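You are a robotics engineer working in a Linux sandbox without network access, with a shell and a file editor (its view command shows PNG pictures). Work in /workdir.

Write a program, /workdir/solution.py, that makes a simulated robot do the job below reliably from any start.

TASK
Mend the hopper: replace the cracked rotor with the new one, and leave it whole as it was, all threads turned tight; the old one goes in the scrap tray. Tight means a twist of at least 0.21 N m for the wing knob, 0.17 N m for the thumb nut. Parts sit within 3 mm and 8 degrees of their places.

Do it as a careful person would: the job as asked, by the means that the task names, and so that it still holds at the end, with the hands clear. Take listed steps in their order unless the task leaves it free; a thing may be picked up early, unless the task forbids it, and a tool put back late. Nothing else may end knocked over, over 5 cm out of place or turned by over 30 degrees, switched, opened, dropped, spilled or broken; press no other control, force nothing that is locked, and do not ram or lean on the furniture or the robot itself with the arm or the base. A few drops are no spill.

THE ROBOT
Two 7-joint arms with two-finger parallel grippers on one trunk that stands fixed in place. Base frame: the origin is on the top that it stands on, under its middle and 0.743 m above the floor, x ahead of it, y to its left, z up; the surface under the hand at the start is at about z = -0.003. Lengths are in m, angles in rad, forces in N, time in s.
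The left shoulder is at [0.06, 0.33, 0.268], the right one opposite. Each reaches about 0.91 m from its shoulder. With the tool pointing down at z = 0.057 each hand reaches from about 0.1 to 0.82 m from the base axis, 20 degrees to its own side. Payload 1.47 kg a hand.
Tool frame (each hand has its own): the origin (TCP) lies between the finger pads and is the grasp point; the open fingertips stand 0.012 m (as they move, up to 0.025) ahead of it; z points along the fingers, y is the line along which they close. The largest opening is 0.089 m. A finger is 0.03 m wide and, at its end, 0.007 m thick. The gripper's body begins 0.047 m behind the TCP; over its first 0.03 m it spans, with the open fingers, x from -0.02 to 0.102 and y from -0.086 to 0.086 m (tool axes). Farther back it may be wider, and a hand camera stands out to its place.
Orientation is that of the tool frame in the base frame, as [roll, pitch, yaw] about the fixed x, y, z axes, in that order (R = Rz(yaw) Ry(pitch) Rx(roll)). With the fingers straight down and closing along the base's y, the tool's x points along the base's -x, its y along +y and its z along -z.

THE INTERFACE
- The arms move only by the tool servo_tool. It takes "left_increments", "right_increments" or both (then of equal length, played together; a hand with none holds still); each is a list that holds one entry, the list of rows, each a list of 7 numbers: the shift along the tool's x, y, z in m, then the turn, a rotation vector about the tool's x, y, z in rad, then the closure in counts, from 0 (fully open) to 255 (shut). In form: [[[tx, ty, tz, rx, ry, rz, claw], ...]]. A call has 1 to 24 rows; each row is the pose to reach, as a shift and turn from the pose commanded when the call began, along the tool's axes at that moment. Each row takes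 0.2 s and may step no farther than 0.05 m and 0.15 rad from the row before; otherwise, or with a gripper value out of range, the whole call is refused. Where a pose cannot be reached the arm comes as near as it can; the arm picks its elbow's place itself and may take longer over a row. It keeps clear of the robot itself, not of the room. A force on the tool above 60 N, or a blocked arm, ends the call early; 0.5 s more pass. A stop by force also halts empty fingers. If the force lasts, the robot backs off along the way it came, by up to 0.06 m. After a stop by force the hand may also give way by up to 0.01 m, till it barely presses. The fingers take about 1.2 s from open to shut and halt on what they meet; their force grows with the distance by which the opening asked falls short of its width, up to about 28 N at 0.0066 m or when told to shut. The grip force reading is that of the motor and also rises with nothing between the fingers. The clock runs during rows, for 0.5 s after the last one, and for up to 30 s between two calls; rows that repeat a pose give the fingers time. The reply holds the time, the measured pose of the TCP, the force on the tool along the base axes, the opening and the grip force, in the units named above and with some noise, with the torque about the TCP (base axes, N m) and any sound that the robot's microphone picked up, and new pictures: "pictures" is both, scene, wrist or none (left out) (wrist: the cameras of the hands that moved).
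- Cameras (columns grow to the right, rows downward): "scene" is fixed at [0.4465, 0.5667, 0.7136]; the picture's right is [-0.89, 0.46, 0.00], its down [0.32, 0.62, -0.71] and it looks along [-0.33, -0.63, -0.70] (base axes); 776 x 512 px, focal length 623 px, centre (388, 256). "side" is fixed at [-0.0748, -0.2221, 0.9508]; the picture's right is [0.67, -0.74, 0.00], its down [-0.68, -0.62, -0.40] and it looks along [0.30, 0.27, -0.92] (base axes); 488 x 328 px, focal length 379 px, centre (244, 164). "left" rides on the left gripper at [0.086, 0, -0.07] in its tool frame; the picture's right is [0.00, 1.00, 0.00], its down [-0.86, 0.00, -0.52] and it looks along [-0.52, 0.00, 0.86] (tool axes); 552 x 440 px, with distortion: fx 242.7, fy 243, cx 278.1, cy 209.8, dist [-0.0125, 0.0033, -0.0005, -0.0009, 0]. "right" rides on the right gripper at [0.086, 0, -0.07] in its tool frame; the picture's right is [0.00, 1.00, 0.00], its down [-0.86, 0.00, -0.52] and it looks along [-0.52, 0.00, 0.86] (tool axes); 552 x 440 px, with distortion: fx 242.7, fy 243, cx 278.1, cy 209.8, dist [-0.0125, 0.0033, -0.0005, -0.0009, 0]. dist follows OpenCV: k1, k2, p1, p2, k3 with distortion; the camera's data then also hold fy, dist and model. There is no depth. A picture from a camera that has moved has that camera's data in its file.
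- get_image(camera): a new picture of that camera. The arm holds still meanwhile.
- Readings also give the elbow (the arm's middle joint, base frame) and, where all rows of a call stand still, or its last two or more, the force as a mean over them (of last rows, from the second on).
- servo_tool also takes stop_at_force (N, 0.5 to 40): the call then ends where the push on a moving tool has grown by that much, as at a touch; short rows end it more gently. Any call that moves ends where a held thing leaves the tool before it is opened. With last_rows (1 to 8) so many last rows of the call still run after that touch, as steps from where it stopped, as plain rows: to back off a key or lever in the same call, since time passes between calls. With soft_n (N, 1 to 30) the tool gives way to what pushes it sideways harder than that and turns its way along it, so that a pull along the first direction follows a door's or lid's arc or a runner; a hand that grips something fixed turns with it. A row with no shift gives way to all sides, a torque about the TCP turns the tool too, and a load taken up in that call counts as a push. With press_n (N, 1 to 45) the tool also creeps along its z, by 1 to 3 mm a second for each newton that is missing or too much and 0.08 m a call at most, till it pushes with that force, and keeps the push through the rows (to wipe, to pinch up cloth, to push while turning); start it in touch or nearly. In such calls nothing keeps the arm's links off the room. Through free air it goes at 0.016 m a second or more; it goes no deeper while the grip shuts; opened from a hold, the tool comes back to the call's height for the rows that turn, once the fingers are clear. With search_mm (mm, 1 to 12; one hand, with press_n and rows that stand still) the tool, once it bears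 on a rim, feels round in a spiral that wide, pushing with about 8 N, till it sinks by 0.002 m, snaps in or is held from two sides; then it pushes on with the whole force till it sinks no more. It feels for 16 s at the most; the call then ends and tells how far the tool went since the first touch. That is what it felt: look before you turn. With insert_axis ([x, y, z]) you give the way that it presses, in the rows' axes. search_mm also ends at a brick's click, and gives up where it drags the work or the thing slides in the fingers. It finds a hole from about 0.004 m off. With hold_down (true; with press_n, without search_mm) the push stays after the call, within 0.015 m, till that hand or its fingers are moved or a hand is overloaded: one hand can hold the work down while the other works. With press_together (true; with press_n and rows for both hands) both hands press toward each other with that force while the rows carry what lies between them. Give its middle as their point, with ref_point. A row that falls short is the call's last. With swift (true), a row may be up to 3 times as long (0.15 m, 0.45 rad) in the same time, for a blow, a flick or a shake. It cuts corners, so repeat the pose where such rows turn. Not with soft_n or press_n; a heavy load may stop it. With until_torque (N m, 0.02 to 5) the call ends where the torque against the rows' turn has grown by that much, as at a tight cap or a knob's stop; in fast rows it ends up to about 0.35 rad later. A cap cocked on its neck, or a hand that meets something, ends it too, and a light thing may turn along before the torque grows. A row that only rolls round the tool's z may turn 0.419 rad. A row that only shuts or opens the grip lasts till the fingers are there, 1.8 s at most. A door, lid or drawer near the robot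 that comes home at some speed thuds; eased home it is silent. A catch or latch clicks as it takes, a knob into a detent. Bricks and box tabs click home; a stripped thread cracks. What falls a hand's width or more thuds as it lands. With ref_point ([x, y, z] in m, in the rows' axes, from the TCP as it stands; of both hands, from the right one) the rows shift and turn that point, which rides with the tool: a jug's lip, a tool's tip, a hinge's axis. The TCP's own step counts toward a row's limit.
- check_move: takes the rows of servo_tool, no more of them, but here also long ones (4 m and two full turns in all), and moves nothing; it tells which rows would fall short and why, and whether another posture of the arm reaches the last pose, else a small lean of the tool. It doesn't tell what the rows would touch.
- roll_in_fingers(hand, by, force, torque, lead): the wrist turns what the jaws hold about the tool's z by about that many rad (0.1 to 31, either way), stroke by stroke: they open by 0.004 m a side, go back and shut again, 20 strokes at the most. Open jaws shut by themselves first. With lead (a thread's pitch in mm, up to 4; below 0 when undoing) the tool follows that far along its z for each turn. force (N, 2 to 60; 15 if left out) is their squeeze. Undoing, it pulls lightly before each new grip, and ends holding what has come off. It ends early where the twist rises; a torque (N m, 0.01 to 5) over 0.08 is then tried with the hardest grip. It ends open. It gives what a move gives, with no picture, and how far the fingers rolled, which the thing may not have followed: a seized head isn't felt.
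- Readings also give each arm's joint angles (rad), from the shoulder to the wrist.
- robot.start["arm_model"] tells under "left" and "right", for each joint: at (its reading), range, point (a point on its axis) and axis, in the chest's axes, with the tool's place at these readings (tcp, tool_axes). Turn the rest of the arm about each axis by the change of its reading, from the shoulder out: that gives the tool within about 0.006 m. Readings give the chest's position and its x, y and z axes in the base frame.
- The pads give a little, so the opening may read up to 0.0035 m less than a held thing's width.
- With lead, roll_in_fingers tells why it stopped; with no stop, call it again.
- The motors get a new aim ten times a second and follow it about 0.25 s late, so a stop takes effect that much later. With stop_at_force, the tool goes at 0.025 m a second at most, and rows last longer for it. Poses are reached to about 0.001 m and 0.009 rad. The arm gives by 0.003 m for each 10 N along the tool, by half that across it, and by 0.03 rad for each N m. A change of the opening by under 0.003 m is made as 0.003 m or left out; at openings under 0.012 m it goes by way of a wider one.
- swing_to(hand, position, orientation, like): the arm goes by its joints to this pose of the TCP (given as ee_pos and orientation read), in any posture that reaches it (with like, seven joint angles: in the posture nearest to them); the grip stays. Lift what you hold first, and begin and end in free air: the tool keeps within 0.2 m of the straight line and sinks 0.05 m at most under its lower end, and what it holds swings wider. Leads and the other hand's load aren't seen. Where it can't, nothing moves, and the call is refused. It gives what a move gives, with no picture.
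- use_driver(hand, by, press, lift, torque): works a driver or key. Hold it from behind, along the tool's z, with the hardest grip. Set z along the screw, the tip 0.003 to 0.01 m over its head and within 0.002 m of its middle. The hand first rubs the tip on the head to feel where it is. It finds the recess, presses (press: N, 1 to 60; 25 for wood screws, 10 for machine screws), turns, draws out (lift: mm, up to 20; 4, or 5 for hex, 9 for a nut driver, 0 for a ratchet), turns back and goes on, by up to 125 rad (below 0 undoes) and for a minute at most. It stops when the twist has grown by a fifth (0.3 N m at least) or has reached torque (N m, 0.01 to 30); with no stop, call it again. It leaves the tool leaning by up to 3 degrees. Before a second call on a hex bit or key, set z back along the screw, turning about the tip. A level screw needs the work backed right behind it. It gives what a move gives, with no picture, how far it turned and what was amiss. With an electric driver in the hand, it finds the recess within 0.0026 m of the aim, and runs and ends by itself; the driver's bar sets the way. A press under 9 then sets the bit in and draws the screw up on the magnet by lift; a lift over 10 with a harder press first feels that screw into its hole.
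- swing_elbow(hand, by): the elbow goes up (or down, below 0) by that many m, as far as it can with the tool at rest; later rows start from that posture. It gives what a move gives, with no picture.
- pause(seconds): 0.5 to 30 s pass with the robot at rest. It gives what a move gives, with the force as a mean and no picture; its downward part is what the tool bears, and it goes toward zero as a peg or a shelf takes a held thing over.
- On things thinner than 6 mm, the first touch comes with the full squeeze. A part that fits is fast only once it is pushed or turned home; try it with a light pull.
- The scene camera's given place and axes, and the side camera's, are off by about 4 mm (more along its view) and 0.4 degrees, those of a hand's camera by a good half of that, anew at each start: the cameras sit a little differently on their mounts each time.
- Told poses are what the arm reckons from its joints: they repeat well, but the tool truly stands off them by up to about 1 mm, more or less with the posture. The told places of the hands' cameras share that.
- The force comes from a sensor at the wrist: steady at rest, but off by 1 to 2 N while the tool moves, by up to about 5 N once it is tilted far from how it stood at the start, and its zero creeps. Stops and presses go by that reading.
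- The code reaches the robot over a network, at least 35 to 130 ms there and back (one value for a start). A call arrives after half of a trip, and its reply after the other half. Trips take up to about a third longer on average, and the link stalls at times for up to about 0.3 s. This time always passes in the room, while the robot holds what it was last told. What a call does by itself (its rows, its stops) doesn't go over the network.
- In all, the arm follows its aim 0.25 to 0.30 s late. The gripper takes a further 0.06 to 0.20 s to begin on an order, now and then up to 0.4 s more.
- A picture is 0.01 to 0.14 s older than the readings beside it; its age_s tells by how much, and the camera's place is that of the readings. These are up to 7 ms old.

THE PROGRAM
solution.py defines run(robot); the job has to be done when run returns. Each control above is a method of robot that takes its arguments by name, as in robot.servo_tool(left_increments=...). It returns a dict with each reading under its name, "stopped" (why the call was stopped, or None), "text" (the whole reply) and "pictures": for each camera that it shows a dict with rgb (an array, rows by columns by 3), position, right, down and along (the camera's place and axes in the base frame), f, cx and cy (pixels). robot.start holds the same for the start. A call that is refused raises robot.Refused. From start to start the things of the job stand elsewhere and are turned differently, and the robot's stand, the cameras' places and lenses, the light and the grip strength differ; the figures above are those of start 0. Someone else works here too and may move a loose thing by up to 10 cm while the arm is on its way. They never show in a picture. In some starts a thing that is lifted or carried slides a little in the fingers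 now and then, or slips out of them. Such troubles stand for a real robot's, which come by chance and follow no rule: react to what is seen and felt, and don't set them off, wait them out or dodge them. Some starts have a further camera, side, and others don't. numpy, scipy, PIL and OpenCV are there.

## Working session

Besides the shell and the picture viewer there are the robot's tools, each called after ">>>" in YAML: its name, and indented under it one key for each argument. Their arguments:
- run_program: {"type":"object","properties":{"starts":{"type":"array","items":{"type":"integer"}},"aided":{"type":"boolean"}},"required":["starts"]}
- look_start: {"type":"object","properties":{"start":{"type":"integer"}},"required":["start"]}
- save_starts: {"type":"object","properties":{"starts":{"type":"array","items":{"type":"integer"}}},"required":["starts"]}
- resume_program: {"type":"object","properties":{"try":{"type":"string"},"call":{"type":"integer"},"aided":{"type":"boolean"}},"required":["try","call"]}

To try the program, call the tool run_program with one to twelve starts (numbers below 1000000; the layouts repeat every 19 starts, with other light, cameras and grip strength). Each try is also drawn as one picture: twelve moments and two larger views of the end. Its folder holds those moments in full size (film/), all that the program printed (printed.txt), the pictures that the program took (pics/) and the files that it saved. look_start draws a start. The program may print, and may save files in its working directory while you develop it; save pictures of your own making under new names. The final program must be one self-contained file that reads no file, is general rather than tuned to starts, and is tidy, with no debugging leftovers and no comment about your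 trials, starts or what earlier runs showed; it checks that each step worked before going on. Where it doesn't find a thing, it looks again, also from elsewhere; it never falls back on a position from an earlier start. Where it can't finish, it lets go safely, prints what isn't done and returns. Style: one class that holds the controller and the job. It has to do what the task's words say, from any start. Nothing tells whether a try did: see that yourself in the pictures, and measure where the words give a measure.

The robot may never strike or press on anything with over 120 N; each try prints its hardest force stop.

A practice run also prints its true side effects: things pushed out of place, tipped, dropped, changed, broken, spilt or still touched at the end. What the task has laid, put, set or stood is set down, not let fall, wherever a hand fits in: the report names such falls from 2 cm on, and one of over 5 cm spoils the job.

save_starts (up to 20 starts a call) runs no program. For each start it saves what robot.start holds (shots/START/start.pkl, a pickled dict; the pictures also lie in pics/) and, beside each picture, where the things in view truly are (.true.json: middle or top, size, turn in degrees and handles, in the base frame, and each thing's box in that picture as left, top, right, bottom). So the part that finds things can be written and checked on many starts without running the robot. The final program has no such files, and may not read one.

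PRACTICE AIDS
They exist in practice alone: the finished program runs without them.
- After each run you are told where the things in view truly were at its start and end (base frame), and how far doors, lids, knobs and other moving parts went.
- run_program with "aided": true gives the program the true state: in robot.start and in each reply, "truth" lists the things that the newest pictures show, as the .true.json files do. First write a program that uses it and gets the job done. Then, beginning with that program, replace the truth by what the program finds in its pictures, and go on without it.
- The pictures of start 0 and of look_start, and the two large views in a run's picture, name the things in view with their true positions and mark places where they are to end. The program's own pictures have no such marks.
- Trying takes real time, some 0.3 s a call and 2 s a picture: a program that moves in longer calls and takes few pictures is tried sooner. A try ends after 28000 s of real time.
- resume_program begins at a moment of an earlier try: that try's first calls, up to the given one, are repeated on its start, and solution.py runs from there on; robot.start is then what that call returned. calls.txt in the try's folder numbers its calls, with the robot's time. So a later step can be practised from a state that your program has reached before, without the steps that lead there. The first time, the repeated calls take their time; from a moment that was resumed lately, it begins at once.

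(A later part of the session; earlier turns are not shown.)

>>> run_program:
  starts: [200,201,202,203,204,205,206,207,208,209,210,211]

```text
start 200: the program ran to its end; ended at 1838 s after 860 calls; force stops 0; side effects: none; picture: runs/050_start200/film.png
truly, at the start (base frame, m): hopper base middle [0.326, 0.049, 0.034], turned -93.0 degrees; rotor middle [0.257, 0.395, 0.004], turned -150.0 degrees; hopper bowl middle [0.326, 0.049, 0.078], turned -93.0 degrees; wing knob middle [0.326, 0.049, 0.076], turned -93.0 degrees; thumb nut middle [0.332, 0.144, 0.053], turned -93.0 degrees; thumb nut middle [0.321, -0.046, 0.053], turned -93.0 degrees; cracked rotor middle [0.326, 0.049, 0.054], turned -93.0 degrees; scrap tray top [0.277, -0.202, -0.003], turned -95.0 degrees; leaflet middle [0.539, -0.031, 0.134], turned -98.0 degrees; scrap tray middle [0.277, -0.202, 0.004], turned -95.0 degrees
truly, at the end (base frame, m): hopper base middle [0.324, 0.051, 0.034], turned -94.0 degrees; rotor middle [0.325, 0.051, 0.054], turned 147.0 degrees; hopper bowl middle [0.325, 0.05, 0.078], turned -94.0 degrees; wing knob middle [0.324, 0.051, 0.076], turned 1.0 degrees; thumb nut middle [0.331, 0.146, 0.053], turned -39.0 degrees; thumb nut middle [0.318, -0.045, 0.053], turned -88.0 degrees; cracked rotor middle [0.277, -0.203, 0.008], turned -151.0 degrees; scrap tray top [0.277, -0.202, -0.003], turned -95.0 degrees
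The wing knob took a twist of 0.55 N m.
Trying to fit the bowl: the bowl slipped out of the fingers
The thumb nut took a twist of 0.30 N m.
The thumb nut took a twist of 0.35 N m.
The hopper is mended.

start 201: the program ran to its end; ended at 1679 s after 769 calls; force stops 0; side effects: none; picture: runs/050_start201/film.png
truly, at the start (base frame, m): hopper base middle [0.246, 0.14, 0.04], turned -136.0 degrees; rotor middle [0.279, 0.401, 0.011], turned 18.0 degrees; hopper bowl middle [0.246, 0.14, 0.085], turned -136.0 degrees; wing knob middle [0.246, 0.14, 0.083], turned -136.0 degrees; thumb nut middle [0.316, 0.207, 0.06], turned -136.0 degrees; thumb nut middle [0.176, 0.073, 0.06], turned -136.0 degrees; cracked rotor middle [0.246, 0.14, 0.061], turned -136.0 degrees; scrap tray top [0.279, -0.233, 0.003], turned -86.0 degrees; leaflet middle [0.523, 0.123, 0.122], turned -98.0 degrees; scrap tray middle [0.279, -0.233, 0.009], turned -86.0 degrees; oil can middle [0.571, 0.578, 0.088], turned -66.0 degrees
truly, at the end (base frame, m): hopper base middle [0.245, 0.143, 0.04], turned -137.0 degrees; rotor middle [0.245, 0.143, 0.061], turned -77.0 degrees; hopper bowl middle [0.245, 0.142, 0.085], turned -137.0 degrees; wing knob middle [0.245, 0.143, 0.083], turned -117.0 degrees; thumb nut middle [0.316, 0.209, 0.06], turned -91.0 degrees; thumb nut middle [0.175, 0.077, 0.06], turned -165.0 degrees; cracked rotor middle [0.279, -0.232, 0.014], turned 160.0 degrees; scrap tray top [0.279, -0.233, 0.003], turned -86.0 degrees
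The wing knob took a twist of 0.60 N m.
The thumb nut took a twist of 0.36 N m.
Trying to fit the thumb nut: the thumb nut is not between the fingers
The thumb nut took a twist of 0.34 N m.
The hopper is mended.

start 202: the program ran to its end; ended at 1486 s after 724 calls; force stops 0; side effects: none; picture: runs/050_start202/film.png
truly, at the start (base frame, m): hopper base middle [0.311, 0.119, 0.036], turned -100.0 degrees; rotor middle [0.234, 0.341, 0.006], turned -130.0 degrees; hopper bowl middle [0.311, 0.119, 0.08], turned -100.0 degrees; wing knob middle [0.311, 0.119, 0.078], turned -100.0 degrees; thumb nut middle [0.328, 0.214, 0.056], turned -100.0 degrees; thumb nut middle [0.294, 0.024, 0.056], turned -100.0 degrees; cracked rotor middle [0.311, 0.119, 0.056], turned -100.0 degrees; scrap tray top [0.218, -0.217, -0.002], turned -92.0 degrees; leaflet middle [0.522, 0.119, 0.132], turned -88.0 degrees; oil can middle [0.597, 0.557, 0.091], turned -72.0 degrees; scrap tray middle [0.218, -0.217, 0.005], turned -92.0 degrees
truly, at the end (base frame, m): hopper base middle [0.309, 0.119, 0.036], turned -98.0 degrees; rotor middle [0.309, 0.119, 0.056], turned -158.0 degrees; hopper bowl middle [0.308, 0.12, 0.08], turned -98.0 degrees; wing knob middle [0.309, 0.119, 0.078], turned -69.0 degrees; thumb nut middle [0.323, 0.214, 0.056], turned -131.0 degrees; thumb nut middle [0.295, 0.024, 0.056], turned -77.0 degrees; cracked rotor middle [0.217, -0.217, 0.01], turned -122.0 degrees; scrap tray top [0.218, -0.217, -0.002], turned -92.0 degrees
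The wing knob took a twist of 0.47 N m.
The thumb nut took a twist of 0.26 N m.
The thumb nut took a twist of 0.23 N m.
The hopper is mended.

start 203: the program ran to its end; ended at 1965 s after 902 calls; force stops 0; side effects: none; picture: runs/050_start203/film.png
truly, at the start (base frame, m): hopper base middle [0.176, 0.113, 0.032], turned -87.0 degrees; rotor middle [0.392, 0.295, 0.002], turned -165.0 degrees; hopper bowl middle [0.176, 0.113, 0.078], turned -87.0 degrees; wing knob middle [0.176, 0.113, 0.075], turned -87.0 degrees; thumb nut middle [0.171, 0.211, 0.053], turned -87.0 degrees; thumb nut middle [0.181, 0.015, 0.053], turned -87.0 degrees; cracked rotor middle [0.176, 0.113, 0.053], turned -87.0 degrees; scrap tray top [0.305, -0.143, -0.005], turned -87.0 degrees; leaflet middle [0.587, 0.109, 0.127], turned -88.0 degrees; scrap tray middle [0.305, -0.143, 0.002], turned -87.0 degrees; oil can middle [0.604, 0.666, 0.086], turned -67.0 degrees
truly, at the end (base frame, m): hopper base middle [0.176, 0.115, 0.032], turned -88.0 degrees; rotor middle [0.176, 0.115, 0.053], turned 152.0 degrees; hopper bowl middle [0.176, 0.115, 0.078], turned -87.0 degrees; wing knob middle [0.176, 0.115, 0.075], turned -21.0 degrees; thumb nut middle [0.171, 0.213, 0.053], turned -96.0 degrees; thumb nut middle [0.18, 0.017, 0.053], turned -103.0 degrees; cracked rotor middle [0.305, -0.142, 0.007], turned -87.0 degrees; scrap tray top [0.305, -0.143, -0.005], turned -87.0 degrees
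The wing knob took a twist of 0.61 N m.
Trying to fit the bowl: the bowl is not between the fingers
The thumb nut took a twist of 0.35 N m.
The thumb nut took a twist of 0.36 N m.
The hopper is mended.

start 204: the program ran to its end; ended at 1399 s after 645 calls; force stops 0; side effects: none; picture: runs/050_start204/film.png
truly, at the start (base frame, m): hopper base middle [0.267, 0.129, 0.034], turned -5.0 degrees; rotor middle [0.235, 0.482, 0.004], turned 173.0 degrees; hopper bowl middle [0.267, 0.129, 0.08], turned -5.0 degrees; wing knob middle [0.267, 0.129, 0.078], turned -5.0 degrees; thumb nut middle [0.169, 0.138, 0.054], turned -5.0 degrees; thumb nut middle [0.365, 0.12, 0.054], turned -5.0 degrees; cracked rotor middle [0.267, 0.129, 0.055], turned -5.0 degrees; scrap tray top [0.289, -0.11, -0.004], turned -84.0 degrees; leaflet middle [0.556, 0.304, 0.117], turned -87.0 degrees; scrap tray middle [0.289, -0.11, 0.003], turned -84.0 degrees; oil can middle [0.557, 0.71, 0.088], turned -64.0 degrees; insulating tape middle [0.63, -0.258, 0.002], turned -84.0 degrees
truly, at the end (base frame, m): hopper base middle [0.268, 0.131, 0.034], turned -5.0 degrees; rotor middle [0.268, 0.13, 0.055], turned 114.0 degrees; hopper bowl middle [0.268, 0.13, 0.08], turned -5.0 degrees; wing knob middle [0.268, 0.131, 0.078], turned 70.0 degrees; thumb nut middle [0.17, 0.139, 0.054], turned -24.0 degrees; thumb nut middle [0.366, 0.122, 0.054], turned 40.0 degrees; cracked rotor middle [0.287, -0.111, 0.008], turned -24.0 degrees; scrap tray top [0.289, -0.11, -0.004], turned -84.0 degrees
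The wing knob took a twist of 0.64 N m.
The thumb nut took a twist of 0.31 N m.
The thumb nut took a twist of 0.31 N m.
The hopper is mended.

start 205: the program ran to its end; ended at 1470 s after 725 calls; force stops 0; side effects: none; picture: runs/050_start205/film.png
truly, at the start (base frame, m): hopper base middle [0.242, 0.071, 0.041], turned -169.0 degrees; rotor middle [0.192, 0.329, 0.012], turned -25.0 degrees; hopper bowl middle [0.242, 0.071, 0.086], turned -169.0 degrees; wing knob middle [0.242, 0.071, 0.084], turned -169.0 degrees; thumb nut middle [0.337, 0.089, 0.061], turned -169.0 degrees; thumb nut middle [0.147, 0.052, 0.061], turned -169.0 degrees; cracked rotor middle [0.242, 0.071, 0.062], turned -169.0 degrees; scrap tray top [0.204, -0.185, 0.004], turned -96.0 degrees; leaflet middle [0.514, 0.048, 0.126], turned -88.0 degrees; scrap tray middle [0.204, -0.185, 0.011], turned -96.0 degrees
truly, at the end (base frame, m): hopper base middle [0.24, 0.073, 0.041], turned -170.0 degrees; rotor middle [0.24, 0.073, 0.062], turned -172.0 degrees; hopper bowl middle [0.241, 0.072, 0.086], turned -170.0 degrees; wing knob middle [0.24, 0.073, 0.084], turned -67.0 degrees; thumb nut middle [0.335, 0.09, 0.061], turned -28.0 degrees; thumb nut middle [0.145, 0.057, 0.061], turned -75.0 degrees; cracked rotor middle [0.203, -0.186, 0.016], turned 114.0 degrees; scrap tray top [0.204, -0.185, 0.004], turned -96.0 degrees
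Trying to fit the new rotor: the arm fell short
The wing knob took a twist of 0.60 N m.
The thumb nut took a twist of 0.34 N m.
The thumb nut took a twist of 0.26 N m.
The hopper is mended.

start 206: the program ran to its end; ended at 1663 s after 798 calls; force stops 0; side effects: none; picture: runs/050_start206/film.png
truly, at the start (base frame, m): hopper base middle [0.329, -0.041, 0.036], turned -28.0 degrees; rotor middle [0.169, 0.186, 0.007], turned -4.0 degrees; hopper bowl middle [0.329, -0.041, 0.08], turned -28.0 degrees; wing knob middle [0.329, -0.041, 0.078], turned -28.0 degrees; thumb nut middle [0.246, 0.004, 0.056], turned -28.0 degrees; thumb nut middle [0.413, -0.086, 0.056], turned -28.0 degrees; cracked rotor middle [0.329, -0.041, 0.056], turned -28.0 degrees; scrap tray top [0.289, -0.23, 0.0], turned -95.0 degrees; leaflet middle [0.601, 0.109, 0.125], turned -100.0 degrees; scrap tray middle [0.289, -0.23, 0.007], turned -95.0 degrees; insulating tape middle [0.598, -0.436, 0.005], turned -95.0 degrees
truly, at the end (base frame, m): hopper base middle [0.33, -0.041, 0.036], turned -28.0 degrees; rotor middle [0.329, -0.041, 0.056], turned -28.0 degrees; hopper bowl middle [0.329, -0.042, 0.08], turned -28.0 degrees; wing knob middle [0.33, -0.041, 0.078], turned -115.0 degrees; thumb nut middle [0.246, 0.004, 0.056], turned 3.0 degrees; thumb nut middle [0.413, -0.086, 0.056], turned 24.0 degrees; cracked rotor middle [0.285, -0.23, 0.011], turned -36.0 degrees; scrap tray top [0.289, -0.23, 0.0], turned -95.0 degrees
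The wing knob took a twist of 0.54 N m.
The thumb nut took a twist of 0.26 N m.
The thumb nut took a twist of 0.27 N m.
The hopper is mended.

start 207: the program ran to its end; ended at 1700 s after 771 calls; force stops 0; side effects: none; picture: runs/050_start207/film.png
truly, at the start (base frame, m): hopper base middle [0.207, -0.095, 0.039], turned -90.0 degrees; rotor middle [0.194, 0.182, 0.007], turned 72.0 degrees; hopper bowl middle [0.207, -0.095, 0.088], turned -90.0 degrees; wing knob middle [0.207, -0.095, 0.086], turned -90.0 degrees; thumb nut middle [0.208, 0.011, 0.061], turned -90.0 degrees; thumb nut middle [0.206, -0.201, 0.061], turned -90.0 degrees; cracked rotor middle [0.207, -0.095, 0.062], turned -90.0 degrees; scrap tray top [0.41, -0.141, -0.002], turned -154.0 degrees; leaflet middle [0.594, -0.002, 0.12], turned -85.0 degrees; scrap tray middle [0.41, -0.141, 0.005], turned -154.0 degrees; insulating tape middle [0.654, -0.469, 0.003], turned -85.0 degrees
truly, at the end (base frame, m): hopper base middle [0.207, -0.095, 0.039], turned -91.0 degrees; rotor middle [0.207, -0.096, 0.062], turned 30.0 degrees; hopper bowl middle [0.208, -0.096, 0.088], turned -91.0 degrees; wing knob middle [0.207, -0.095, 0.086], turned -167.0 degrees; thumb nut middle [0.208, 0.01, 0.061], turned -37.0 degrees; thumb nut middle [0.206, -0.201, 0.061], turned -28.0 degrees; cracked rotor middle [0.41, -0.142, 0.011], turned -154.0 degrees; scrap tray top [0.41, -0.141, -0.002], turned -154.0 degrees
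Trying to put the cracked rotor in the scrap tray: something is in the way of the cracked rotor
The wing knob took a twist of 0.53 N m.
The thumb nut took a twist of 0.41 N m.
The thumb nut took a twist of 0.34 N m.
The hopper is mended.

start 208: the program ran to its end; ended at 1724 s after 775 calls; force stops 0; side effects: none; picture: runs/050_start208/film.png
truly, at the start (base frame, m): hopper base middle [0.177, 0.091, 0.045], turned -99.0 degrees; rotor middle [0.191, 0.404, 0.013], turned -84.0 degrees; hopper bowl middle [0.177, 0.091, 0.094], turned -99.0 degrees; wing knob middle [0.177, 0.091, 0.092], turned -99.0 degrees; thumb nut middle [0.194, 0.195, 0.067], turned -99.0 degrees; thumb nut middle [0.16, -0.014, 0.067], turned -99.0 degrees; cracked rotor middle [0.177, 0.091, 0.068], turned -99.0 degrees; scrap tray top [0.246, -0.226, 0.004], turned -83.0 degrees; oil can middle [0.495, 0.599, 0.092], turned -63.0 degrees; leaflet middle [0.415, 0.024, 0.137], turned -82.0 degrees
truly, at the end (base frame, m): hopper base middle [0.177, 0.091, 0.045], turned -99.0 degrees; rotor middle [0.177, 0.091, 0.068], turned 146.0 degrees; hopper bowl middle [0.178, 0.091, 0.094], turned -99.0 degrees; wing knob middle [0.177, 0.091, 0.092], turned -41.0 degrees; thumb nut middle [0.194, 0.195, 0.067], turned -12.0 degrees; thumb nut middle [0.16, -0.013, 0.067], turned -103.0 degrees; cracked rotor middle [0.245, -0.228, 0.017], turned -84.0 degrees; scrap tray top [0.246, -0.226, 0.004], turned -83.0 degrees
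The wing knob took a twist of 0.49 N m.
The thumb nut took a twist of 0.32 N m.
The thumb nut took a twist of 0.35 N m.
The hopper is mended.

start 209: the program ran to its end; ended at 1608 s after 748 calls; force stops 0; side effects: none; picture: runs/050_start209/film.png
truly, at the start (base frame, m): hopper base middle [0.211, 0.012, 0.038], turned -83.0 degrees; rotor middle [0.268, 0.227, 0.009], turned -66.0 degrees; hopper bowl middle [0.211, 0.012, 0.082], turned -83.0 degrees; wing knob middle [0.211, 0.012, 0.079], turned -83.0 degrees; thumb nut middle [0.2, 0.106, 0.057], turned -83.0 degrees; thumb nut middle [0.222, -0.083, 0.057], turned -83.0 degrees; cracked rotor middle [0.211, 0.012, 0.058], turned -83.0 degrees; scrap tray top [0.242, -0.232, 0.001], turned -91.0 degrees; leaflet middle [0.48, -0.043, 0.135], turned -94.0 degrees; insulating tape middle [0.562, -0.42, 0.006], turned -91.0 degrees; scrap tray middle [0.242, -0.232, 0.009], turned -91.0 degrees
truly, at the end (base frame, m): hopper base middle [0.21, 0.013, 0.038], turned -84.0 degrees; rotor middle [0.21, 0.013, 0.058], turned -143.0 degrees; hopper bowl middle [0.21, 0.013, 0.082], turned -83.0 degrees; wing knob middle [0.21, 0.013, 0.079], turned 58.0 degrees; thumb nut middle [0.2, 0.107, 0.057], turned -90.0 degrees; thumb nut middle [0.221, -0.082, 0.057], turned -73.0 degrees; cracked rotor middle [0.241, -0.235, 0.013], turned -99.0 degrees; scrap tray top [0.242, -0.233, 0.001], turned -91.0 degrees
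The wing knob took a twist of 0.54 N m.
The thumb nut took a twist of 0.32 N m.
The thumb nut took a twist of 0.28 N m.
The hopper is mended.

start 210: the program ran to its end; ended at 1724 s after 782 calls; force stops 0; side effects: none; picture: runs/050_start210/film.png
truly, at the start (base frame, m): hopper base middle [0.275, 0.08, 0.037], turned -73.0 degrees; rotor middle [0.398, 0.37, 0.004], turned -47.0 degrees; hopper bowl middle [0.275, 0.08, 0.086], turned -73.0 degrees; wing knob middle [0.275, 0.08, 0.083], turned -73.0 degrees; thumb nut middle [0.244, 0.182, 0.059], turned -73.0 degrees; thumb nut middle [0.306, -0.022, 0.059], turned -73.0 degrees; cracked rotor middle [0.275, 0.08, 0.059], turned -73.0 degrees; scrap tray top [0.311, -0.233, -0.005], turned -92.0 degrees; leaflet middle [0.607, 0.023, 0.128], turned -95.0 degrees; scrap tray middle [0.311, -0.233, 0.003], turned -92.0 degrees
truly, at the end (base frame, m): hopper base middle [0.275, 0.08, 0.037], turned -73.0 degrees; rotor middle [0.276, 0.08, 0.059], turned -133.0 degrees; hopper bowl middle [0.276, 0.079, 0.086], turned -73.0 degrees; wing knob middle [0.275, 0.08, 0.083], turned 35.0 degrees; thumb nut middle [0.245, 0.183, 0.059], turned 145.0 degrees; thumb nut middle [0.306, -0.022, 0.059], turned 10.0 degrees; cracked rotor middle [0.312, -0.235, 0.008], turned -92.0 degrees; scrap tray top [0.311, -0.233, -0.005], turned -92.0 degrees
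The wing knob took a twist of 0.40 N m.
Trying to fit the thumb nut: the thumb nut is not between the fingers
The thumb nut took a twist of 0.41 N m.
The thumb nut took a twist of 0.29 N m.
The hopper is mended.

start 211: the program ran to its end; ended at 1758 s after 880 calls; force stops 0; side effects: none; picture: runs/050_start211/film.png
truly, at the start (base frame, m): hopper base middle [0.221, 0.111, 0.031], turned -47.0 degrees; rotor middle [0.263, 0.337, 0.002], turned -115.0 degrees; hopper bowl middle [0.221, 0.111, 0.075], turned -47.0 degrees; wing knob middle [0.221, 0.111, 0.073], turned -47.0 degrees; thumb nut middle [0.157, 0.18, 0.051], turned -47.0 degrees; thumb nut middle [0.286, 0.042, 0.051], turned -47.0 degrees; cracked rotor middle [0.221, 0.111, 0.051], turned -47.0 degrees; scrap tray top [0.313, -0.144, -0.005], turned -84.0 degrees; leaflet middle [0.557, 0.12, 0.118], turned -95.0 degrees; scrap tray middle [0.313, -0.144, 0.002], turned -84.0 degrees; oil can middle [0.571, 0.679, 0.088], turned -64.0 degrees; insulating tape middle [0.655, -0.288, 0.001], turned -84.0 degrees
truly, at the end (base frame, m): hopper base middle [0.221, 0.111, 0.031], turned -47.0 degrees; rotor middle [0.22, 0.111, 0.051], turned -167.0 degrees; hopper bowl middle [0.22, 0.11, 0.075], turned -47.0 degrees; wing knob middle [0.221, 0.111, 0.073], turned -41.0 degrees; thumb nut middle [0.156, 0.18, 0.051], turned -59.0 degrees; thumb nut middle [0.285, 0.042, 0.051], turned 83.0 degrees; cracked rotor middle [0.312, -0.143, 0.006], turned -83.0 degrees; scrap tray top [0.313, -0.144, -0.005], turned -84.0 degrees
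Trying to fit the wing knob: the wing knob is not between the fingers
The wing knob took a twist of 0.56 N m.
The thumb nut took a twist of 0.24 N m.
The thumb nut took a twist of 0.26 N m.
The hopper is mended.
```

View /workdir/runs/050_start200/film.png

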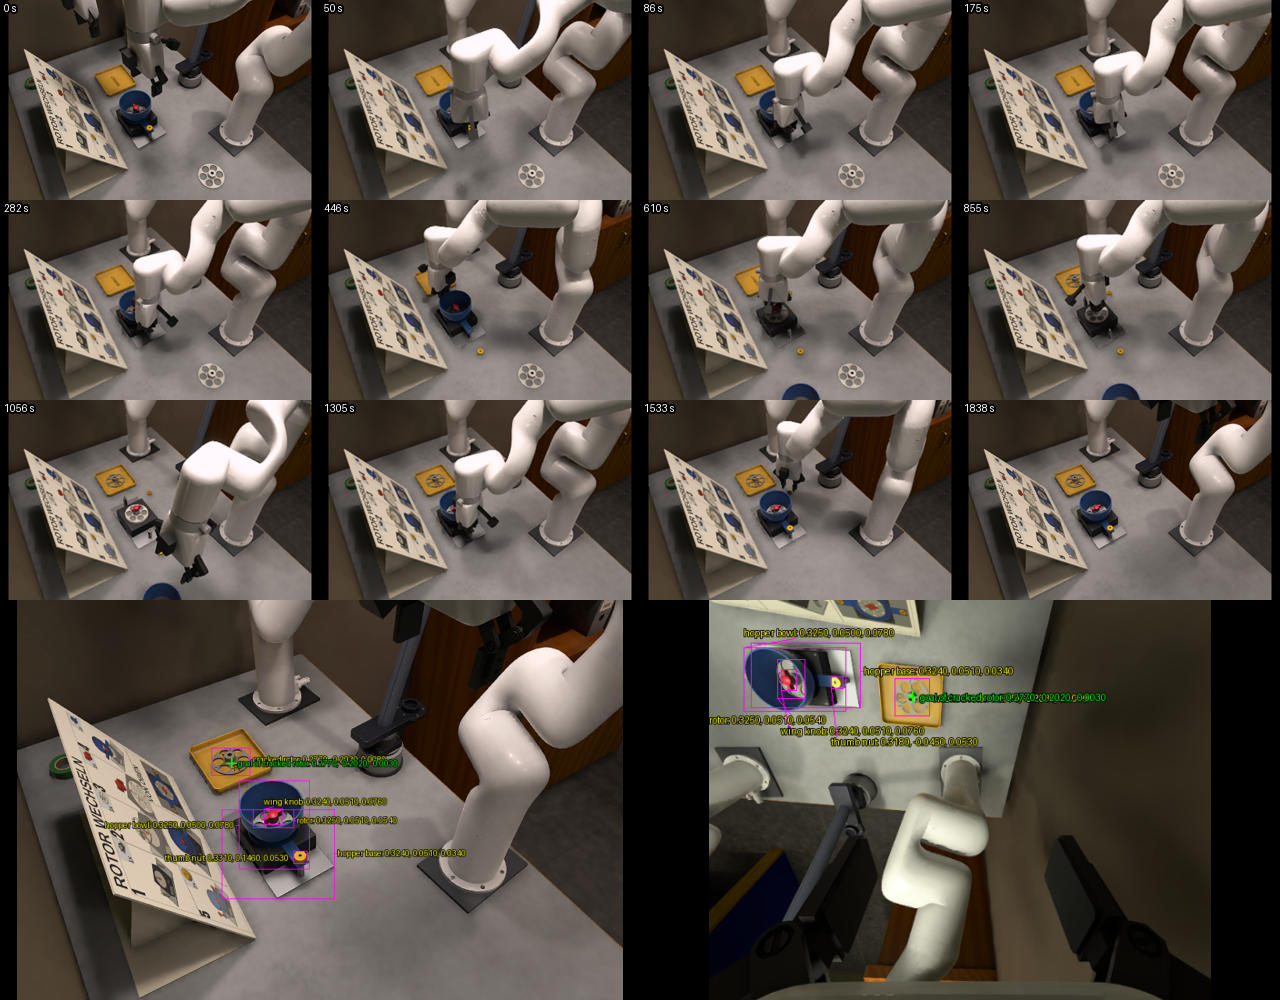

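```bash
cd /workdir && ls runs/050_start200 runs/050_start200/film | head -40 && head -5 runs/050_start200/calls.txt | cut -c1-300 && for s in 200 201 202 203 204 205 206 207 208 209 210 211; do echo "$s: $(grep -ci 'thud' runs/050_start$s/calls.txt) thuds, $(grep -ci 'crack' runs/050_start$s/calls.txt) cracks"; done
```

```text
runs/050_start200:
calls.txt
film
film.png
pics
printed.txt
solution.py

runs/050_start200/film:
00_0s.png
01_50s.png
02_86s.png
03_175s.png
04_282s.png
05_446s.png
06_610s.png
07_855s.png
08_1056s.png
09_1305s.png
10_1533s.png
11_1838s.png
1 1.2 s servo_tool
2 2.2 s servo_tool
3 3.5 s servo_tool
4 6.8 s swing_to
5 7.6 s servo_tool
200: 0 thuds, 0 cracks
201: 0 thuds, 0 cracks
202: 0 thuds, 0 cracks
203: 0 thuds, 0 cracks
204: 0 thuds, 0 cracks
205: 0 thuds, 0 cracks
206: 0 thuds, 0 cracks
207: 0 thuds, 0 cracks
208: 0 thuds, 0 cracks
209: 0 thuds, 0 cracks
210: 0 thuds, 0 cracks
211: 0 thuds, 0 cracks
```

>>> run_program:
  starts: [212,213,214,215,216,217,218,219,220,221,222,223]

```text
start 212: the program ran to its end; ended at 1882 s after 888 calls; force stops 0; side effects: none; picture: runs/051_start212/film.png
truly, at the start (base frame, m): hopper base middle [0.3, 0.184, 0.043], turned -69.0 degrees; rotor middle [0.249, 0.423, 0.011], turned 151.0 degrees; hopper bowl middle [0.3, 0.184, 0.09], turned -69.0 degrees; wing knob middle [0.3, 0.184, 0.088], turned -69.0 degrees; thumb nut middle [0.263, 0.28, 0.064], turned -69.0 degrees; thumb nut middle [0.337, 0.088, 0.064], turned -69.0 degrees; cracked rotor middle [0.3, 0.184, 0.064], turned -69.0 degrees; scrap tray top [0.309, -0.187, 0.003], turned -91.0 degrees; leaflet middle [0.596, 0.004, 0.129], turned -94.0 degrees; scrap tray middle [0.309, -0.187, 0.011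], turned -91.0 degrees; oil can middle [0.671, 0.595, 0.097], turned -71.0 degrees
truly, at the end (base frame, m): hopper base middle [0.298, 0.185, 0.043], turned -69.0 degrees; rotor middle [0.299, 0.185, 0.064], turned 111.0 degrees; hopper bowl middle [0.299, 0.185, 0.09], turned -69.0 degrees; wing knob middle [0.298, 0.185, 0.088], turned 26.0 degrees; thumb nut middle [0.262, 0.282, 0.064], turned -34.0 degrees; thumb nut middle [0.335, 0.089, 0.064], turned -26.0 degrees; cracked rotor middle [0.308, -0.189, 0.015], turned 148.0 degrees; scrap tray top [0.309, -0.187, 0.003], turned -91.0 degrees
Trying to fit the wing knob: it found no way there; nothing moved
Letting go: it found no way there; nothing moved
Letting go: there was no better place for the wing knob
The wing knob took a twist of 0.49 N m.
The thumb nut took a twist of 0.37 N m.
The thumb nut took a twist of 0.32 N m.
The hopper is mended.

start 213: the program ran to its end; ended at 1732 s after 767 calls; force stops 0; side effects: none; picture: runs/051_start213/film.png
truly, at the start (base frame, m): hopper base middle [0.229, 0.064, 0.038], turned -147.0 degrees; rotor middle [0.332, 0.302, 0.006], turned 177.0 degrees; hopper bowl middle [0.229, 0.064, 0.086], turned -147.0 degrees; wing knob middle [0.229, 0.064, 0.083], turned -147.0 degrees; thumb nut middle [0.316, 0.121, 0.059], turned -147.0 degrees; thumb nut middle [0.141, 0.008, 0.059], turned -147.0 degrees; cracked rotor middle [0.229, 0.064, 0.06], turned -147.0 degrees; scrap tray top [0.314, -0.238, -0.003], turned -87.0 degrees; leaflet middle [0.557, -0.035, 0.127], turned -81.0 degrees; scrap tray middle [0.314, -0.238, 0.004], turned -87.0 degrees; oil can middle [0.621, 0.568, 0.09], turned -67.0 degrees; insulating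 tape middle [0.648, -0.402, 0.003], turned -87.0 degrees
truly, at the end (base frame, m): hopper base middle [0.227, 0.07, 0.038], turned -147.0 degrees; rotor middle [0.227, 0.07, 0.06], turned 93.0 degrees; hopper bowl middle [0.228, 0.07, 0.086], turned -147.0 degrees; wing knob middle [0.227, 0.07, 0.083], turned -115.0 degrees; thumb nut middle [0.315, 0.126, 0.059], turned -105.0 degrees; thumb nut middle [0.14, 0.014, 0.059], turned -84.0 degrees; cracked rotor middle [0.315, -0.237, 0.01], turned -147.0 degrees; scrap tray top [0.314, -0.238, -0.003], turned -87.0 degrees
The wing knob took a twist of 0.50 N m.
The thumb nut took a twist of 0.26 N m.
The thumb nut took a twist of 0.32 N m.
The hopper is mended.

start 214: the program ran to its end; ended at 1693 s after 778 calls; force stops 0; side effects: none; picture: runs/051_start214/film.png
truly, at the start (base frame, m): hopper base middle [0.247, 0.118, 0.044], turned -61.0 degrees; rotor middle [0.201, 0.422, 0.011], turned -170.0 degrees; hopper bowl middle [0.247, 0.118, 0.093], turned -61.0 degrees; wing knob middle [0.247, 0.118, 0.091], turned -61.0 degrees; thumb nut middle [0.195, 0.212, 0.066], turned -61.0 degrees; thumb nut middle [0.3, 0.025, 0.066], turned -61.0 degrees; cracked rotor middle [0.247, 0.118, 0.066], turned -61.0 degrees; scrap tray top [0.304, -0.167, 0.002], turned -90.0 degrees; leaflet middle [0.554, 0.247, 0.137], turned -76.0 degrees; oil can middle [0.643, 0.626, 0.092], turned -70.0 degrees; scrap tray middle [0.304, -0.167, 0.009], turned -90.0 degrees
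truly, at the end (base frame, m): hopper base middle [0.246, 0.118, 0.044], turned -61.0 degrees; rotor middle [0.246, 0.118, 0.066], turned 60.0 degrees; hopper bowl middle [0.247, 0.117, 0.093], turned -61.0 degrees; wing knob middle [0.246, 0.118, 0.091], turned 21.0 degrees; thumb nut middle [0.194, 0.211, 0.066], turned -39.0 degrees; thumb nut middle [0.299, 0.025, 0.066], turned -9.0 degrees; cracked rotor middle [0.306, -0.166, 0.015], turned -90.0 degrees; scrap tray top [0.304, -0.167, 0.002], turned -90.0 degrees
The wing knob took a twist of 0.41 N m.
The thumb nut took a twist of 0.36 N m.
The thumb nut took a twist of 0.42 N m.
The hopper is mended.

start 215: the program ran to its end; ended at 1578 s after 714 calls; force stops 0; side effects: none; picture: runs/051_start215/film.png
truly, at the start (base frame, m): hopper base middle [0.241, -0.004, 0.036], turned -44.0 degrees; rotor middle [0.313, 0.232, 0.004], turned -169.0 degrees; hopper bowl middle [0.241, -0.004, 0.084], turned -44.0 degrees; wing knob middle [0.241, -0.004, 0.081], turned -44.0 degrees; thumb nut middle [0.168, 0.069, 0.057], turned -44.0 degrees; thumb nut middle [0.315, -0.076, 0.057], turned -44.0 degrees; cracked rotor middle [0.241, -0.004, 0.058], turned -44.0 degrees; scrap tray top [0.325, -0.227, -0.004], turned -90.0 degrees; leaflet middle [0.56, 0.177, 0.134], turned -108.0 degrees; scrap tray middle [0.325, -0.227, 0.003], turned -90.0 degrees; insulating tape middle [0.65, -0.407, 0.001], turned -90.0 degrees
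truly, at the end (base frame, m): hopper base middle [0.242, -0.003, 0.036], turned -45.0 degrees; rotor middle [0.242, -0.003, 0.058], turned 136.0 degrees; hopper bowl middle [0.241, -0.003, 0.084], turned -45.0 degrees; wing knob middle [0.242, -0.003, 0.081], turned 33.0 degrees; thumb nut middle [0.168, 0.07, 0.057], turned -18.0 degrees; thumb nut middle [0.315, -0.076, 0.057], turned -5.0 degrees; cracked rotor middle [0.325, -0.227, 0.008], turned 0.0 degrees; scrap tray top [0.325, -0.227, -0.004], turned -90.0 degrees
The wing knob took a twist of 0.42 N m.
The thumb nut took a twist of 0.34 N m.
The thumb nut took a twist of 0.33 N m.
The hopper is mended.

start 216: the program ran to its end; ended at 1778 s after 820 calls; force stops 0; side effects: none; picture: runs/051_start216/film.png
truly, at the start (base frame, m): hopper base middle [0.33, 0.131, 0.037], turned -96.0 degrees; rotor middle [0.178, 0.371, 0.004], turned -68.0 degrees; hopper bowl middle [0.33, 0.131, 0.086], turned -96.0 degrees; wing knob middle [0.33, 0.131, 0.083], turned -96.0 degrees; thumb nut middle [0.342, 0.237, 0.058], turned -96.0 degrees; thumb nut middle [0.318, 0.026, 0.058], turned -96.0 degrees; cracked rotor middle [0.33, 0.131, 0.059], turned -96.0 degrees; scrap tray top [0.341, -0.181, -0.004], turned -83.0 degrees; scrap tray middle [0.341, -0.181, 0.003], turned -83.0 degrees; leaflet middle [0.564, 0.2, 0.123], turned -76.0 degrees; oil can middle [0.589, 0.645, 0.086], turned -63.0 degrees; insulating tape middle [0.685, -0.321, 0.001], turned -83.0 degrees
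truly, at the end (base frame, m): hopper base middle [0.329, 0.131, 0.037], turned -97.0 degrees; rotor middle [0.329, 0.131, 0.059], turned -157.0 degrees; hopper bowl middle [0.329, 0.13, 0.085], turned -97.0 degrees; wing knob middle [0.329, 0.131, 0.083], turned 46.0 degrees; thumb nut middle [0.342, 0.237, 0.058], turned 56.0 degrees; thumb nut middle [0.316, 0.026, 0.058], turned -27.0 degrees; cracked rotor middle [0.34, -0.182, 0.008], turned -143.0 degrees; scrap tray top [0.341, -0.181, -0.004], turned -83.0 degrees
The wing knob took a twist of 0.63 N m.
The thumb nut took a twist of 0.32 N m.
The thumb nut took a twist of 0.28 N m.
The hopper is mended.

start 217: the program ran to its end; ended at 1752 s after 837 calls; force stops 0; side effects: none; picture: runs/051_start217/film.png
truly, at the start (base frame, m): hopper base middle [0.242, -0.015, 0.037], turned -109.0 degrees; rotor middle [0.039, 0.212, 0.006], turned -92.0 degrees; hopper bowl middle [0.242, -0.015, 0.084], turned -109.0 degrees; wing knob middle [0.242, -0.015, 0.082], turned -109.0 degrees; thumb nut middle [0.274, 0.081, 0.058], turned -109.0 degrees; thumb nut middle [0.209, -0.112, 0.058], turned -109.0 degrees; cracked rotor middle [0.242, -0.015, 0.059], turned -109.0 degrees; scrap tray top [0.216, -0.271, -0.003], turned -88.0 degrees; leaflet middle [0.506, 0.031, 0.129], turned -88.0 degrees; scrap tray middle [0.216, -0.271, 0.004], turned -88.0 degrees; insulating tape middle [0.546, -0.442, 0.003], turned -88.0 degrees
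truly, at the end (base frame, m): hopper base middle [0.243, -0.013, 0.037], turned -109.0 degrees; rotor middle [0.243, -0.013, 0.059], turned -109.0 degrees; hopper bowl middle [0.242, -0.013, 0.084], turned -108.0 degrees; wing knob middle [0.243, -0.013, 0.082], turned 64.0 degrees; thumb nut middle [0.275, 0.083, 0.058], turned -72.0 degrees; thumb nut middle [0.21, -0.11, 0.058], turned -37.0 degrees; cracked rotor middle [0.216, -0.271, 0.01], turned -119.0 degrees; scrap tray top [0.216, -0.272, -0.003], turned -88.0 degrees
Trying to fit the wing knob: the wing knob has moved
The wing knob took a twist of 0.49 N m.
The thumb nut took a twist of 0.34 N m.
The thumb nut took a twist of 0.31 N m.
The hopper is mended.

start 218: the program ran to its end; ended at 2048 s after 908 calls; force stops 0; side effects: none; picture: runs/051_start218/film.png
truly, at the start (base frame, m): hopper base middle [0.178, 0.117, 0.041], turned -106.0 degrees; rotor middle [0.298, 0.368, 0.01], turned 105.0 degrees; hopper bowl middle [0.178, 0.117, 0.088], turned -106.0 degrees; wing knob middle [0.178, 0.117, 0.086], turned -106.0 degrees; thumb nut middle [0.206, 0.215, 0.062], turned -106.0 degrees; thumb nut middle [0.149, 0.019, 0.062], turned -106.0 degrees; cracked rotor middle [0.178, 0.117, 0.063], turned -106.0 degrees; scrap tray top [0.243, -0.182, 0.002], turned -93.0 degrees; leaflet middle [0.557, -0.027, 0.14], turned -95.0 degrees; oil can middle [0.627, 0.591, 0.096], turned -73.0 degrees; insulating tape middle [0.559, -0.378, 0.008], turned -93.0 degrees; scrap tray middle [0.243, -0.182, 0.009], turned -93.0 degrees
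truly, at the end (base frame, m): hopper base middle [0.178, 0.119, 0.041], turned -107.0 degrees; rotor middle [0.178, 0.119, 0.063], turned 13.0 degrees; hopper bowl middle [0.179, 0.119, 0.088], turned -107.0 degrees; wing knob middle [0.178, 0.119, 0.086], turned -37.0 degrees; thumb nut middle [0.207, 0.217, 0.062], turned -105.0 degrees; thumb nut middle [0.149, 0.021, 0.062], turned -114.0 degrees; cracked rotor middle [0.244, -0.182, 0.014], turned -94.0 degrees; scrap tray top [0.243, -0.182, 0.002], turned -93.0 degrees
The wing knob took a twist of 0.40 N m.
The thumb nut took a twist of 0.26 N m.
The thumb nut took a twist of 0.32 N m.
The hopper is mended.

start 219: the program ran to its end; ended at 1662 s after 737 calls; force stops 0; side effects: none; picture: runs/051_start219/film.png
truly, at the start (base frame, m): hopper base middle [0.326, 0.049, 0.034], turned -93.0 degrees; rotor middle [0.257, 0.395, 0.004], turned -150.0 degrees; hopper bowl middle [0.326, 0.049, 0.078], turned -93.0 degrees; wing knob middle [0.326, 0.049, 0.076], turned -93.0 degrees; thumb nut middle [0.332, 0.145, 0.053], turned -93.0 degrees; thumb nut middle [0.321, -0.046, 0.053], turned -93.0 degrees; cracked rotor middle [0.326, 0.049, 0.054], turned -93.0 degrees; scrap tray top [0.277, -0.202, -0.003], turned -95.0 degrees; leaflet middle [0.539, -0.031, 0.134], turned -98.0 degrees; scrap tray middle [0.277, -0.202, 0.004], turned -95.0 degrees; insulating tape middle [0.584, -0.412, 0.003], turned -95.0 degrees
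truly, at the end (base frame, m): hopper base middle [0.324, 0.051, 0.034], turned -93.0 degrees; rotor middle [0.325, 0.051, 0.054], turned 147.0 degrees; hopper bowl middle [0.325, 0.051, 0.078], turned -93.0 degrees; wing knob middle [0.324, 0.051, 0.076], turned 1.0 degrees; thumb nut middle [0.33, 0.146, 0.053], turned -16.0 degrees; thumb nut middle [0.319, -0.044, 0.053], turned -31.0 degrees; cracked rotor middle [0.278, -0.202, 0.008], turned -155.0 degrees; scrap tray top [0.278, -0.202, -0.003], turned -95.0 degrees
The wing knob took a twist of 0.44 N m.
The thumb nut took a twist of 0.40 N m.
The thumb nut took a twist of 0.26 N m.
The hopper is mended.

start 220: the program ran to its end; ended at 1723 s after 788 calls; force stops 0; side effects: none; picture: runs/051_start220/film.png
truly, at the start (base frame, m): hopper base middle [0.246, 0.14, 0.04], turned -136.0 degrees; rotor middle [0.279, 0.401, 0.011], turned 18.0 degrees; hopper bowl middle [0.246, 0.14, 0.085], turned -136.0 degrees; wing knob middle [0.246, 0.14, 0.083], turned -136.0 degrees; thumb nut middle [0.316, 0.207, 0.06], turned -136.0 degrees; thumb nut middle [0.176, 0.073, 0.06], turned -136.0 degrees; cracked rotor middle [0.246, 0.14, 0.061], turned -136.0 degrees; scrap tray top [0.279, -0.233, 0.003], turned -86.0 degrees; leaflet middle [0.523, 0.123, 0.122], turned -98.0 degrees; oil can middle [0.571, 0.578, 0.088], turned -66.0 degrees; scrap tray middle [0.279, -0.233, 0.009], turned -86.0 degrees
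truly, at the end (base frame, m): hopper base middle [0.245, 0.142, 0.04], turned -136.0 degrees; rotor middle [0.245, 0.142, 0.061], turned -76.0 degrees; hopper bowl middle [0.246, 0.143, 0.085], turned -136.0 degrees; wing knob middle [0.245, 0.142, 0.083], turned -148.0 degrees; thumb nut middle [0.316, 0.208, 0.06], turned -169.0 degrees; thumb nut middle [0.175, 0.075, 0.06], turned -55.0 degrees; cracked rotor middle [0.281, -0.232, 0.014], turned -86.0 degrees; scrap tray top [0.279, -0.233, 0.003], turned -86.0 degrees
The wing knob took a twist of 0.45 N m.
Trying to fit the bowl: the fingers met something over the bowl
The thumb nut took a twist of 0.38 N m.
The thumb nut took a twist of 0.33 N m.
The hopper is mended.

start 221: the program ran to its end; ended at 1463 s after 720 calls; force stops 0; side effects: none; picture: runs/051_start221/film.png
truly, at the start (base frame, m): hopper base middle [0.311, 0.119, 0.036], turned -100.0 degrees; rotor middle [0.234, 0.341, 0.006], turned -130.0 degrees; hopper bowl middle [0.311, 0.119, 0.08], turned -100.0 degrees; wing knob middle [0.311, 0.119, 0.078], turned -100.0 degrees; thumb nut middle [0.328, 0.214, 0.056], turned -100.0 degrees; thumb nut middle [0.294, 0.024, 0.056], turned -100.0 degrees; cracked rotor middle [0.311, 0.119, 0.056], turned -100.0 degrees; scrap tray top [0.218, -0.217, -0.002], turned -92.0 degrees; leaflet middle [0.522, 0.119, 0.132], turned -88.0 degrees; oil can middle [0.597, 0.557, 0.091], turned -72.0 degrees; scrap tray middle [0.218, -0.217, 0.005], turned -92.0 degrees
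truly, at the end (base frame, m): hopper base middle [0.31, 0.121, 0.036], turned -101.0 degrees; rotor middle [0.31, 0.121, 0.056], turned 139.0 degrees; hopper bowl middle [0.31, 0.121, 0.08], turned -101.0 degrees; wing knob middle [0.31, 0.121, 0.078], turned -73.0 degrees; thumb nut middle [0.328, 0.215, 0.056], turned -158.0 degrees; thumb nut middle [0.292, 0.026, 0.056], turned -5.0 degrees; cracked rotor middle [0.217, -0.218, 0.01], turned -63.0 degrees; scrap tray top [0.218, -0.217, -0.002], turned -92.0 degrees
The wing knob took a twist of 0.52 N m.
The thumb nut took a twist of 0.32 N m.
The thumb nut took a twist of 0.28 N m.
The hopper is mended.

start 222: the program ran to its end; ended at 2117 s after 901 calls; force stops 0; side effects: none; picture: runs/051_start222/film.png
truly, at the start (base frame, m): hopper base middle [0.176, 0.113, 0.032], turned -87.0 degrees; rotor middle [0.392, 0.295, 0.002], turned -165.0 degrees; hopper bowl middle [0.176, 0.113, 0.078], turned -87.0 degrees; wing knob middle [0.176, 0.113, 0.075], turned -87.0 degrees; thumb nut middle [0.171, 0.211, 0.053], turned -87.0 degrees; thumb nut middle [0.181, 0.015, 0.053], turned -87.0 degrees; cracked rotor middle [0.176, 0.113, 0.053], turned -87.0 degrees; scrap tray top [0.305, -0.143, -0.005], turned -87.0 degrees; leaflet middle [0.587, 0.109, 0.127], turned -88.0 degrees; scrap tray middle [0.305, -0.143, 0.002], turned -87.0 degrees; oil can middle [0.604, 0.666, 0.086], turned -67.0 degrees
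truly, at the end (base frame, m): hopper base middle [0.176, 0.113, 0.032], turned -87.0 degrees; rotor middle [0.176, 0.113, 0.053], turned 92.0 degrees; hopper bowl middle [0.176, 0.113, 0.078], turned -87.0 degrees; wing knob middle [0.176, 0.113, 0.075], turned -21.0 degrees; thumb nut middle [0.171, 0.21, 0.053], turned -59.0 degrees; thumb nut middle [0.18, 0.015, 0.053], turned -87.0 degrees; cracked rotor middle [0.304, -0.143, 0.007], turned -87.0 degrees; scrap tray top [0.305, -0.143, -0.005], turned -87.0 degrees
Trying to fit the new rotor: the new rotor is not between the fingers
The wing knob took a twist of 0.40 N m.
The thumb nut took a twist of 0.36 N m.
The thumb nut took a twist of 0.29 N m.
The hopper is mended.

start 223: the program ran to its end; ended at 1262 s after 630 calls; force stops 0; side effects: none; picture: runs/051_start223/film.png
truly, at the start (base frame, m): hopper base middle [0.267, 0.129, 0.034], turned -5.0 degrees; rotor middle [0.235, 0.482, 0.004], turned 173.0 degrees; hopper bowl middle [0.267, 0.129, 0.08], turned -5.0 degrees; wing knob middle [0.267, 0.129, 0.078], turned -5.0 degrees; thumb nut middle [0.169, 0.138, 0.054], turned -5.0 degrees; thumb nut middle [0.365, 0.12, 0.054], turned -5.0 degrees; cracked rotor middle [0.267, 0.129, 0.055], turned -5.0 degrees; scrap tray top [0.289, -0.11, -0.004], turned -84.0 degrees; leaflet middle [0.556, 0.304, 0.117], turned -87.0 degrees; scrap tray middle [0.289, -0.11, 0.003], turned -84.0 degrees; insulating tape middle [0.63, -0.258, 0.002], turned -84.0 degrees
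truly, at the end (base frame, m): hopper base middle [0.268, 0.13, 0.034], turned -5.0 degrees; rotor middle [0.268, 0.13, 0.055], turned 115.0 degrees; hopper bowl middle [0.267, 0.129, 0.08], turned -6.0 degrees; wing knob middle [0.268, 0.13, 0.078], turned 68.0 degrees; thumb nut middle [0.17, 0.139, 0.054], turned 16.0 degrees; thumb nut middle [0.367, 0.12, 0.054], turned 102.0 degrees; cracked rotor middle [0.289, -0.111, 0.008], turned -24.0 degrees; scrap tray top [0.289, -0.11, -0.004], turned -84.0 degrees
The wing knob took a twist of 0.53 N m.
The thumb nut took a twist of 0.32 N m.
The thumb nut took a twist of 0.36 N m.
The hopper is mended.
```

```bash
cd /workdir && grep -n "Letting go\|no better place\|    def " dev/core.py | cut -c1-120 | sed -n 1,140p
```

```text
261:    def __init__(self, robot):
281:    def mend(self):
297:    def attempt(self, text, step, *arguments):
307:    def let_go(self):
314:                print(f"Letting go: {trouble}")
316:    def set_aside(self, part):
324:    def scrap(self, part):
341:    def in_tray(self, part):
346:    def check_scrap(self, part):
353:    def install(self, part):
367:    def fetch(self, part):
382:    def recover(self, part, can_wait=False):
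394:    def lose(self, part, reason):
401:    def reach_for(self, part, plan):
431:    def take(self, part, plan):
458:    def put_on_table(self, also_for=None):
464:    def set_down(self, pose):
473:    def touch_down(self, goal, margin):
479:    def release(self, part):
488:    def withdraw(self):
500:    def lower_here(self):
502:        self.lose(self.held, f"there was no better place for the {self.held.name}")
504:    def require_grip(self, part):
511:    def seat(self, part):
517:    def proud(self, part):
520:    def insert(self, part):
550:    def lower_to(self, height):
555:    def slide_on(self, goal):
562:    def start_thread(self, part, goal, room):
582:    def push(self):
586:    def is_fast(self):
588:        def pulls(step):
599:    def begin_work(self, part, way, origin):
606:    def unscrew(self, part, origin):
622:    def loosen(self, work):
629:    def screw_home(self, part, origin):
647:    def tighten(self, work):
654:        def proven(twists):
667:    def turned(self, work):
673:    def roll_rows(way, start, end, step=0.415):
677:    def too_high(self, work):
682:    def regrip(self, work, gap, strokes=0):
696:    def strokes(self, work):
706:    def stroke(self, work):
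714:    def wrench(self, work, step, enough):
735:    def read(self, name):
738:    def tool(self):
742:    def note(self, reply):
752:    def play(self, poses, gaps=None, **options):
761:    def set_gap(self, gap):
764:    def move(self, goal, step=0.04, **options):
779:    def settle(self, goal):
786:    def travel(self, goal):
803:    def glide(self, goal):
828:    def swing(self, goal):
857:    def park(self):
863:    def use(self, hand):
870:    def in_reach(self, poses):
876:    def require_reach(self, goal, sweep=(0, 0)):
883:    def read_arm(self, hand):
893:    def links(self, hand, angles):
902:    def posture(self, hand, goal):
925:    def solids(self, things):
940:    def stand(self):
948:    def on_map(grid, points):
952:    def gaps(self, hand, angles, opening=None, skip=()):
987:    def span(self, hand, part, way, tool):
998:    def sweep(self, hand, part, way, tool):
1004:    def rate(self, hand, tool, part=None, way=0, opening=0.045):
1025:    def blinded(self, tool):
1029:    def grip_frame(self, part, grip, turn=0, lean=0):
1036:    def choose_grasp(self, part, way=-1, prospects=None):
1058:    def choose_pinch(self, part):
1082:    def rest(self, part, grip):
1094:    def failures(self, hand, tool):
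1099:    def best_turn(self, pose, turns, grip, *work):
1105:    def room_at(self, points):
1111:    def free_spot(self, part, grip, hands):
1139:    def survey(self):
1166:    def look_round(self, poses):
1177:    def round_hopper(self):
1185:    def calibrate(self, views, scale_doubt=0.0):
1194:    def assemble(self, pose, parts):
1199:    def discover_hopper(self, views):
1215:    def discover_tray(self, views):
1235:    def discover_rotor(self, views):
1240:    def map_table(self, views):
1262:    def feel_table(self):
1277:    def picture(self):
1287:    def develop(self, view):
1305:    def snap(self):
1309:    def project(view, points, nudge=np.eye(4)):
1320:    def sample(image, pixels, nearest=False):
1324:    def flatten(self, view, cells, height):
1329:    def all_but(self, *some):
1332:    def hopper(self):
1335:    def radius(self, thing):
1338:    def middle(self, part):
1341:    def cloud(self, part, pose):
1347:    def shift(self, things, motion, growth=0.0):
1355:    def outline(self, things):
1363:    def rims(self, thing, view):
1371:    def silhouette(self, thing, view):
1395:    def hidden(self, points, tops, eye, but=()):
1405:    def match(self, things, view, reach):
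1438:    def fit(self, things, views, doubt, reach=6):
1467:    def misses(self, matches, origin, change):
1476:    def candidates(self, things, views, span, step=0.002):
1505:    def search(self, things, views, span):
1522:    def restore(things, poses):
1526:    def plausible(self, thing):
1533:    def locate(self, thing, *views):
1550:    def shows(self, part, *views):
1559:    def best_of(self, thing, views, guesses, doubt, reach=6):
1569:    def see_held(self, view):
1597:    def glances(self, hand, poses):
1613:    def lookouts(self, thing, hand):
1621:    def find(self, thing):
1627:    def track_down(self, part, needed=True):
1639:    def leads(self, part):
1656:    def examine(self, part, place):
1675:    def look_at(self, place, part):
1694:    def sightings(self, part, views, least=2):
1709:    def patches(self, part, view):
1726:    def guesses(self, part, place, views):
1746:    def take_stock(self, part):
```

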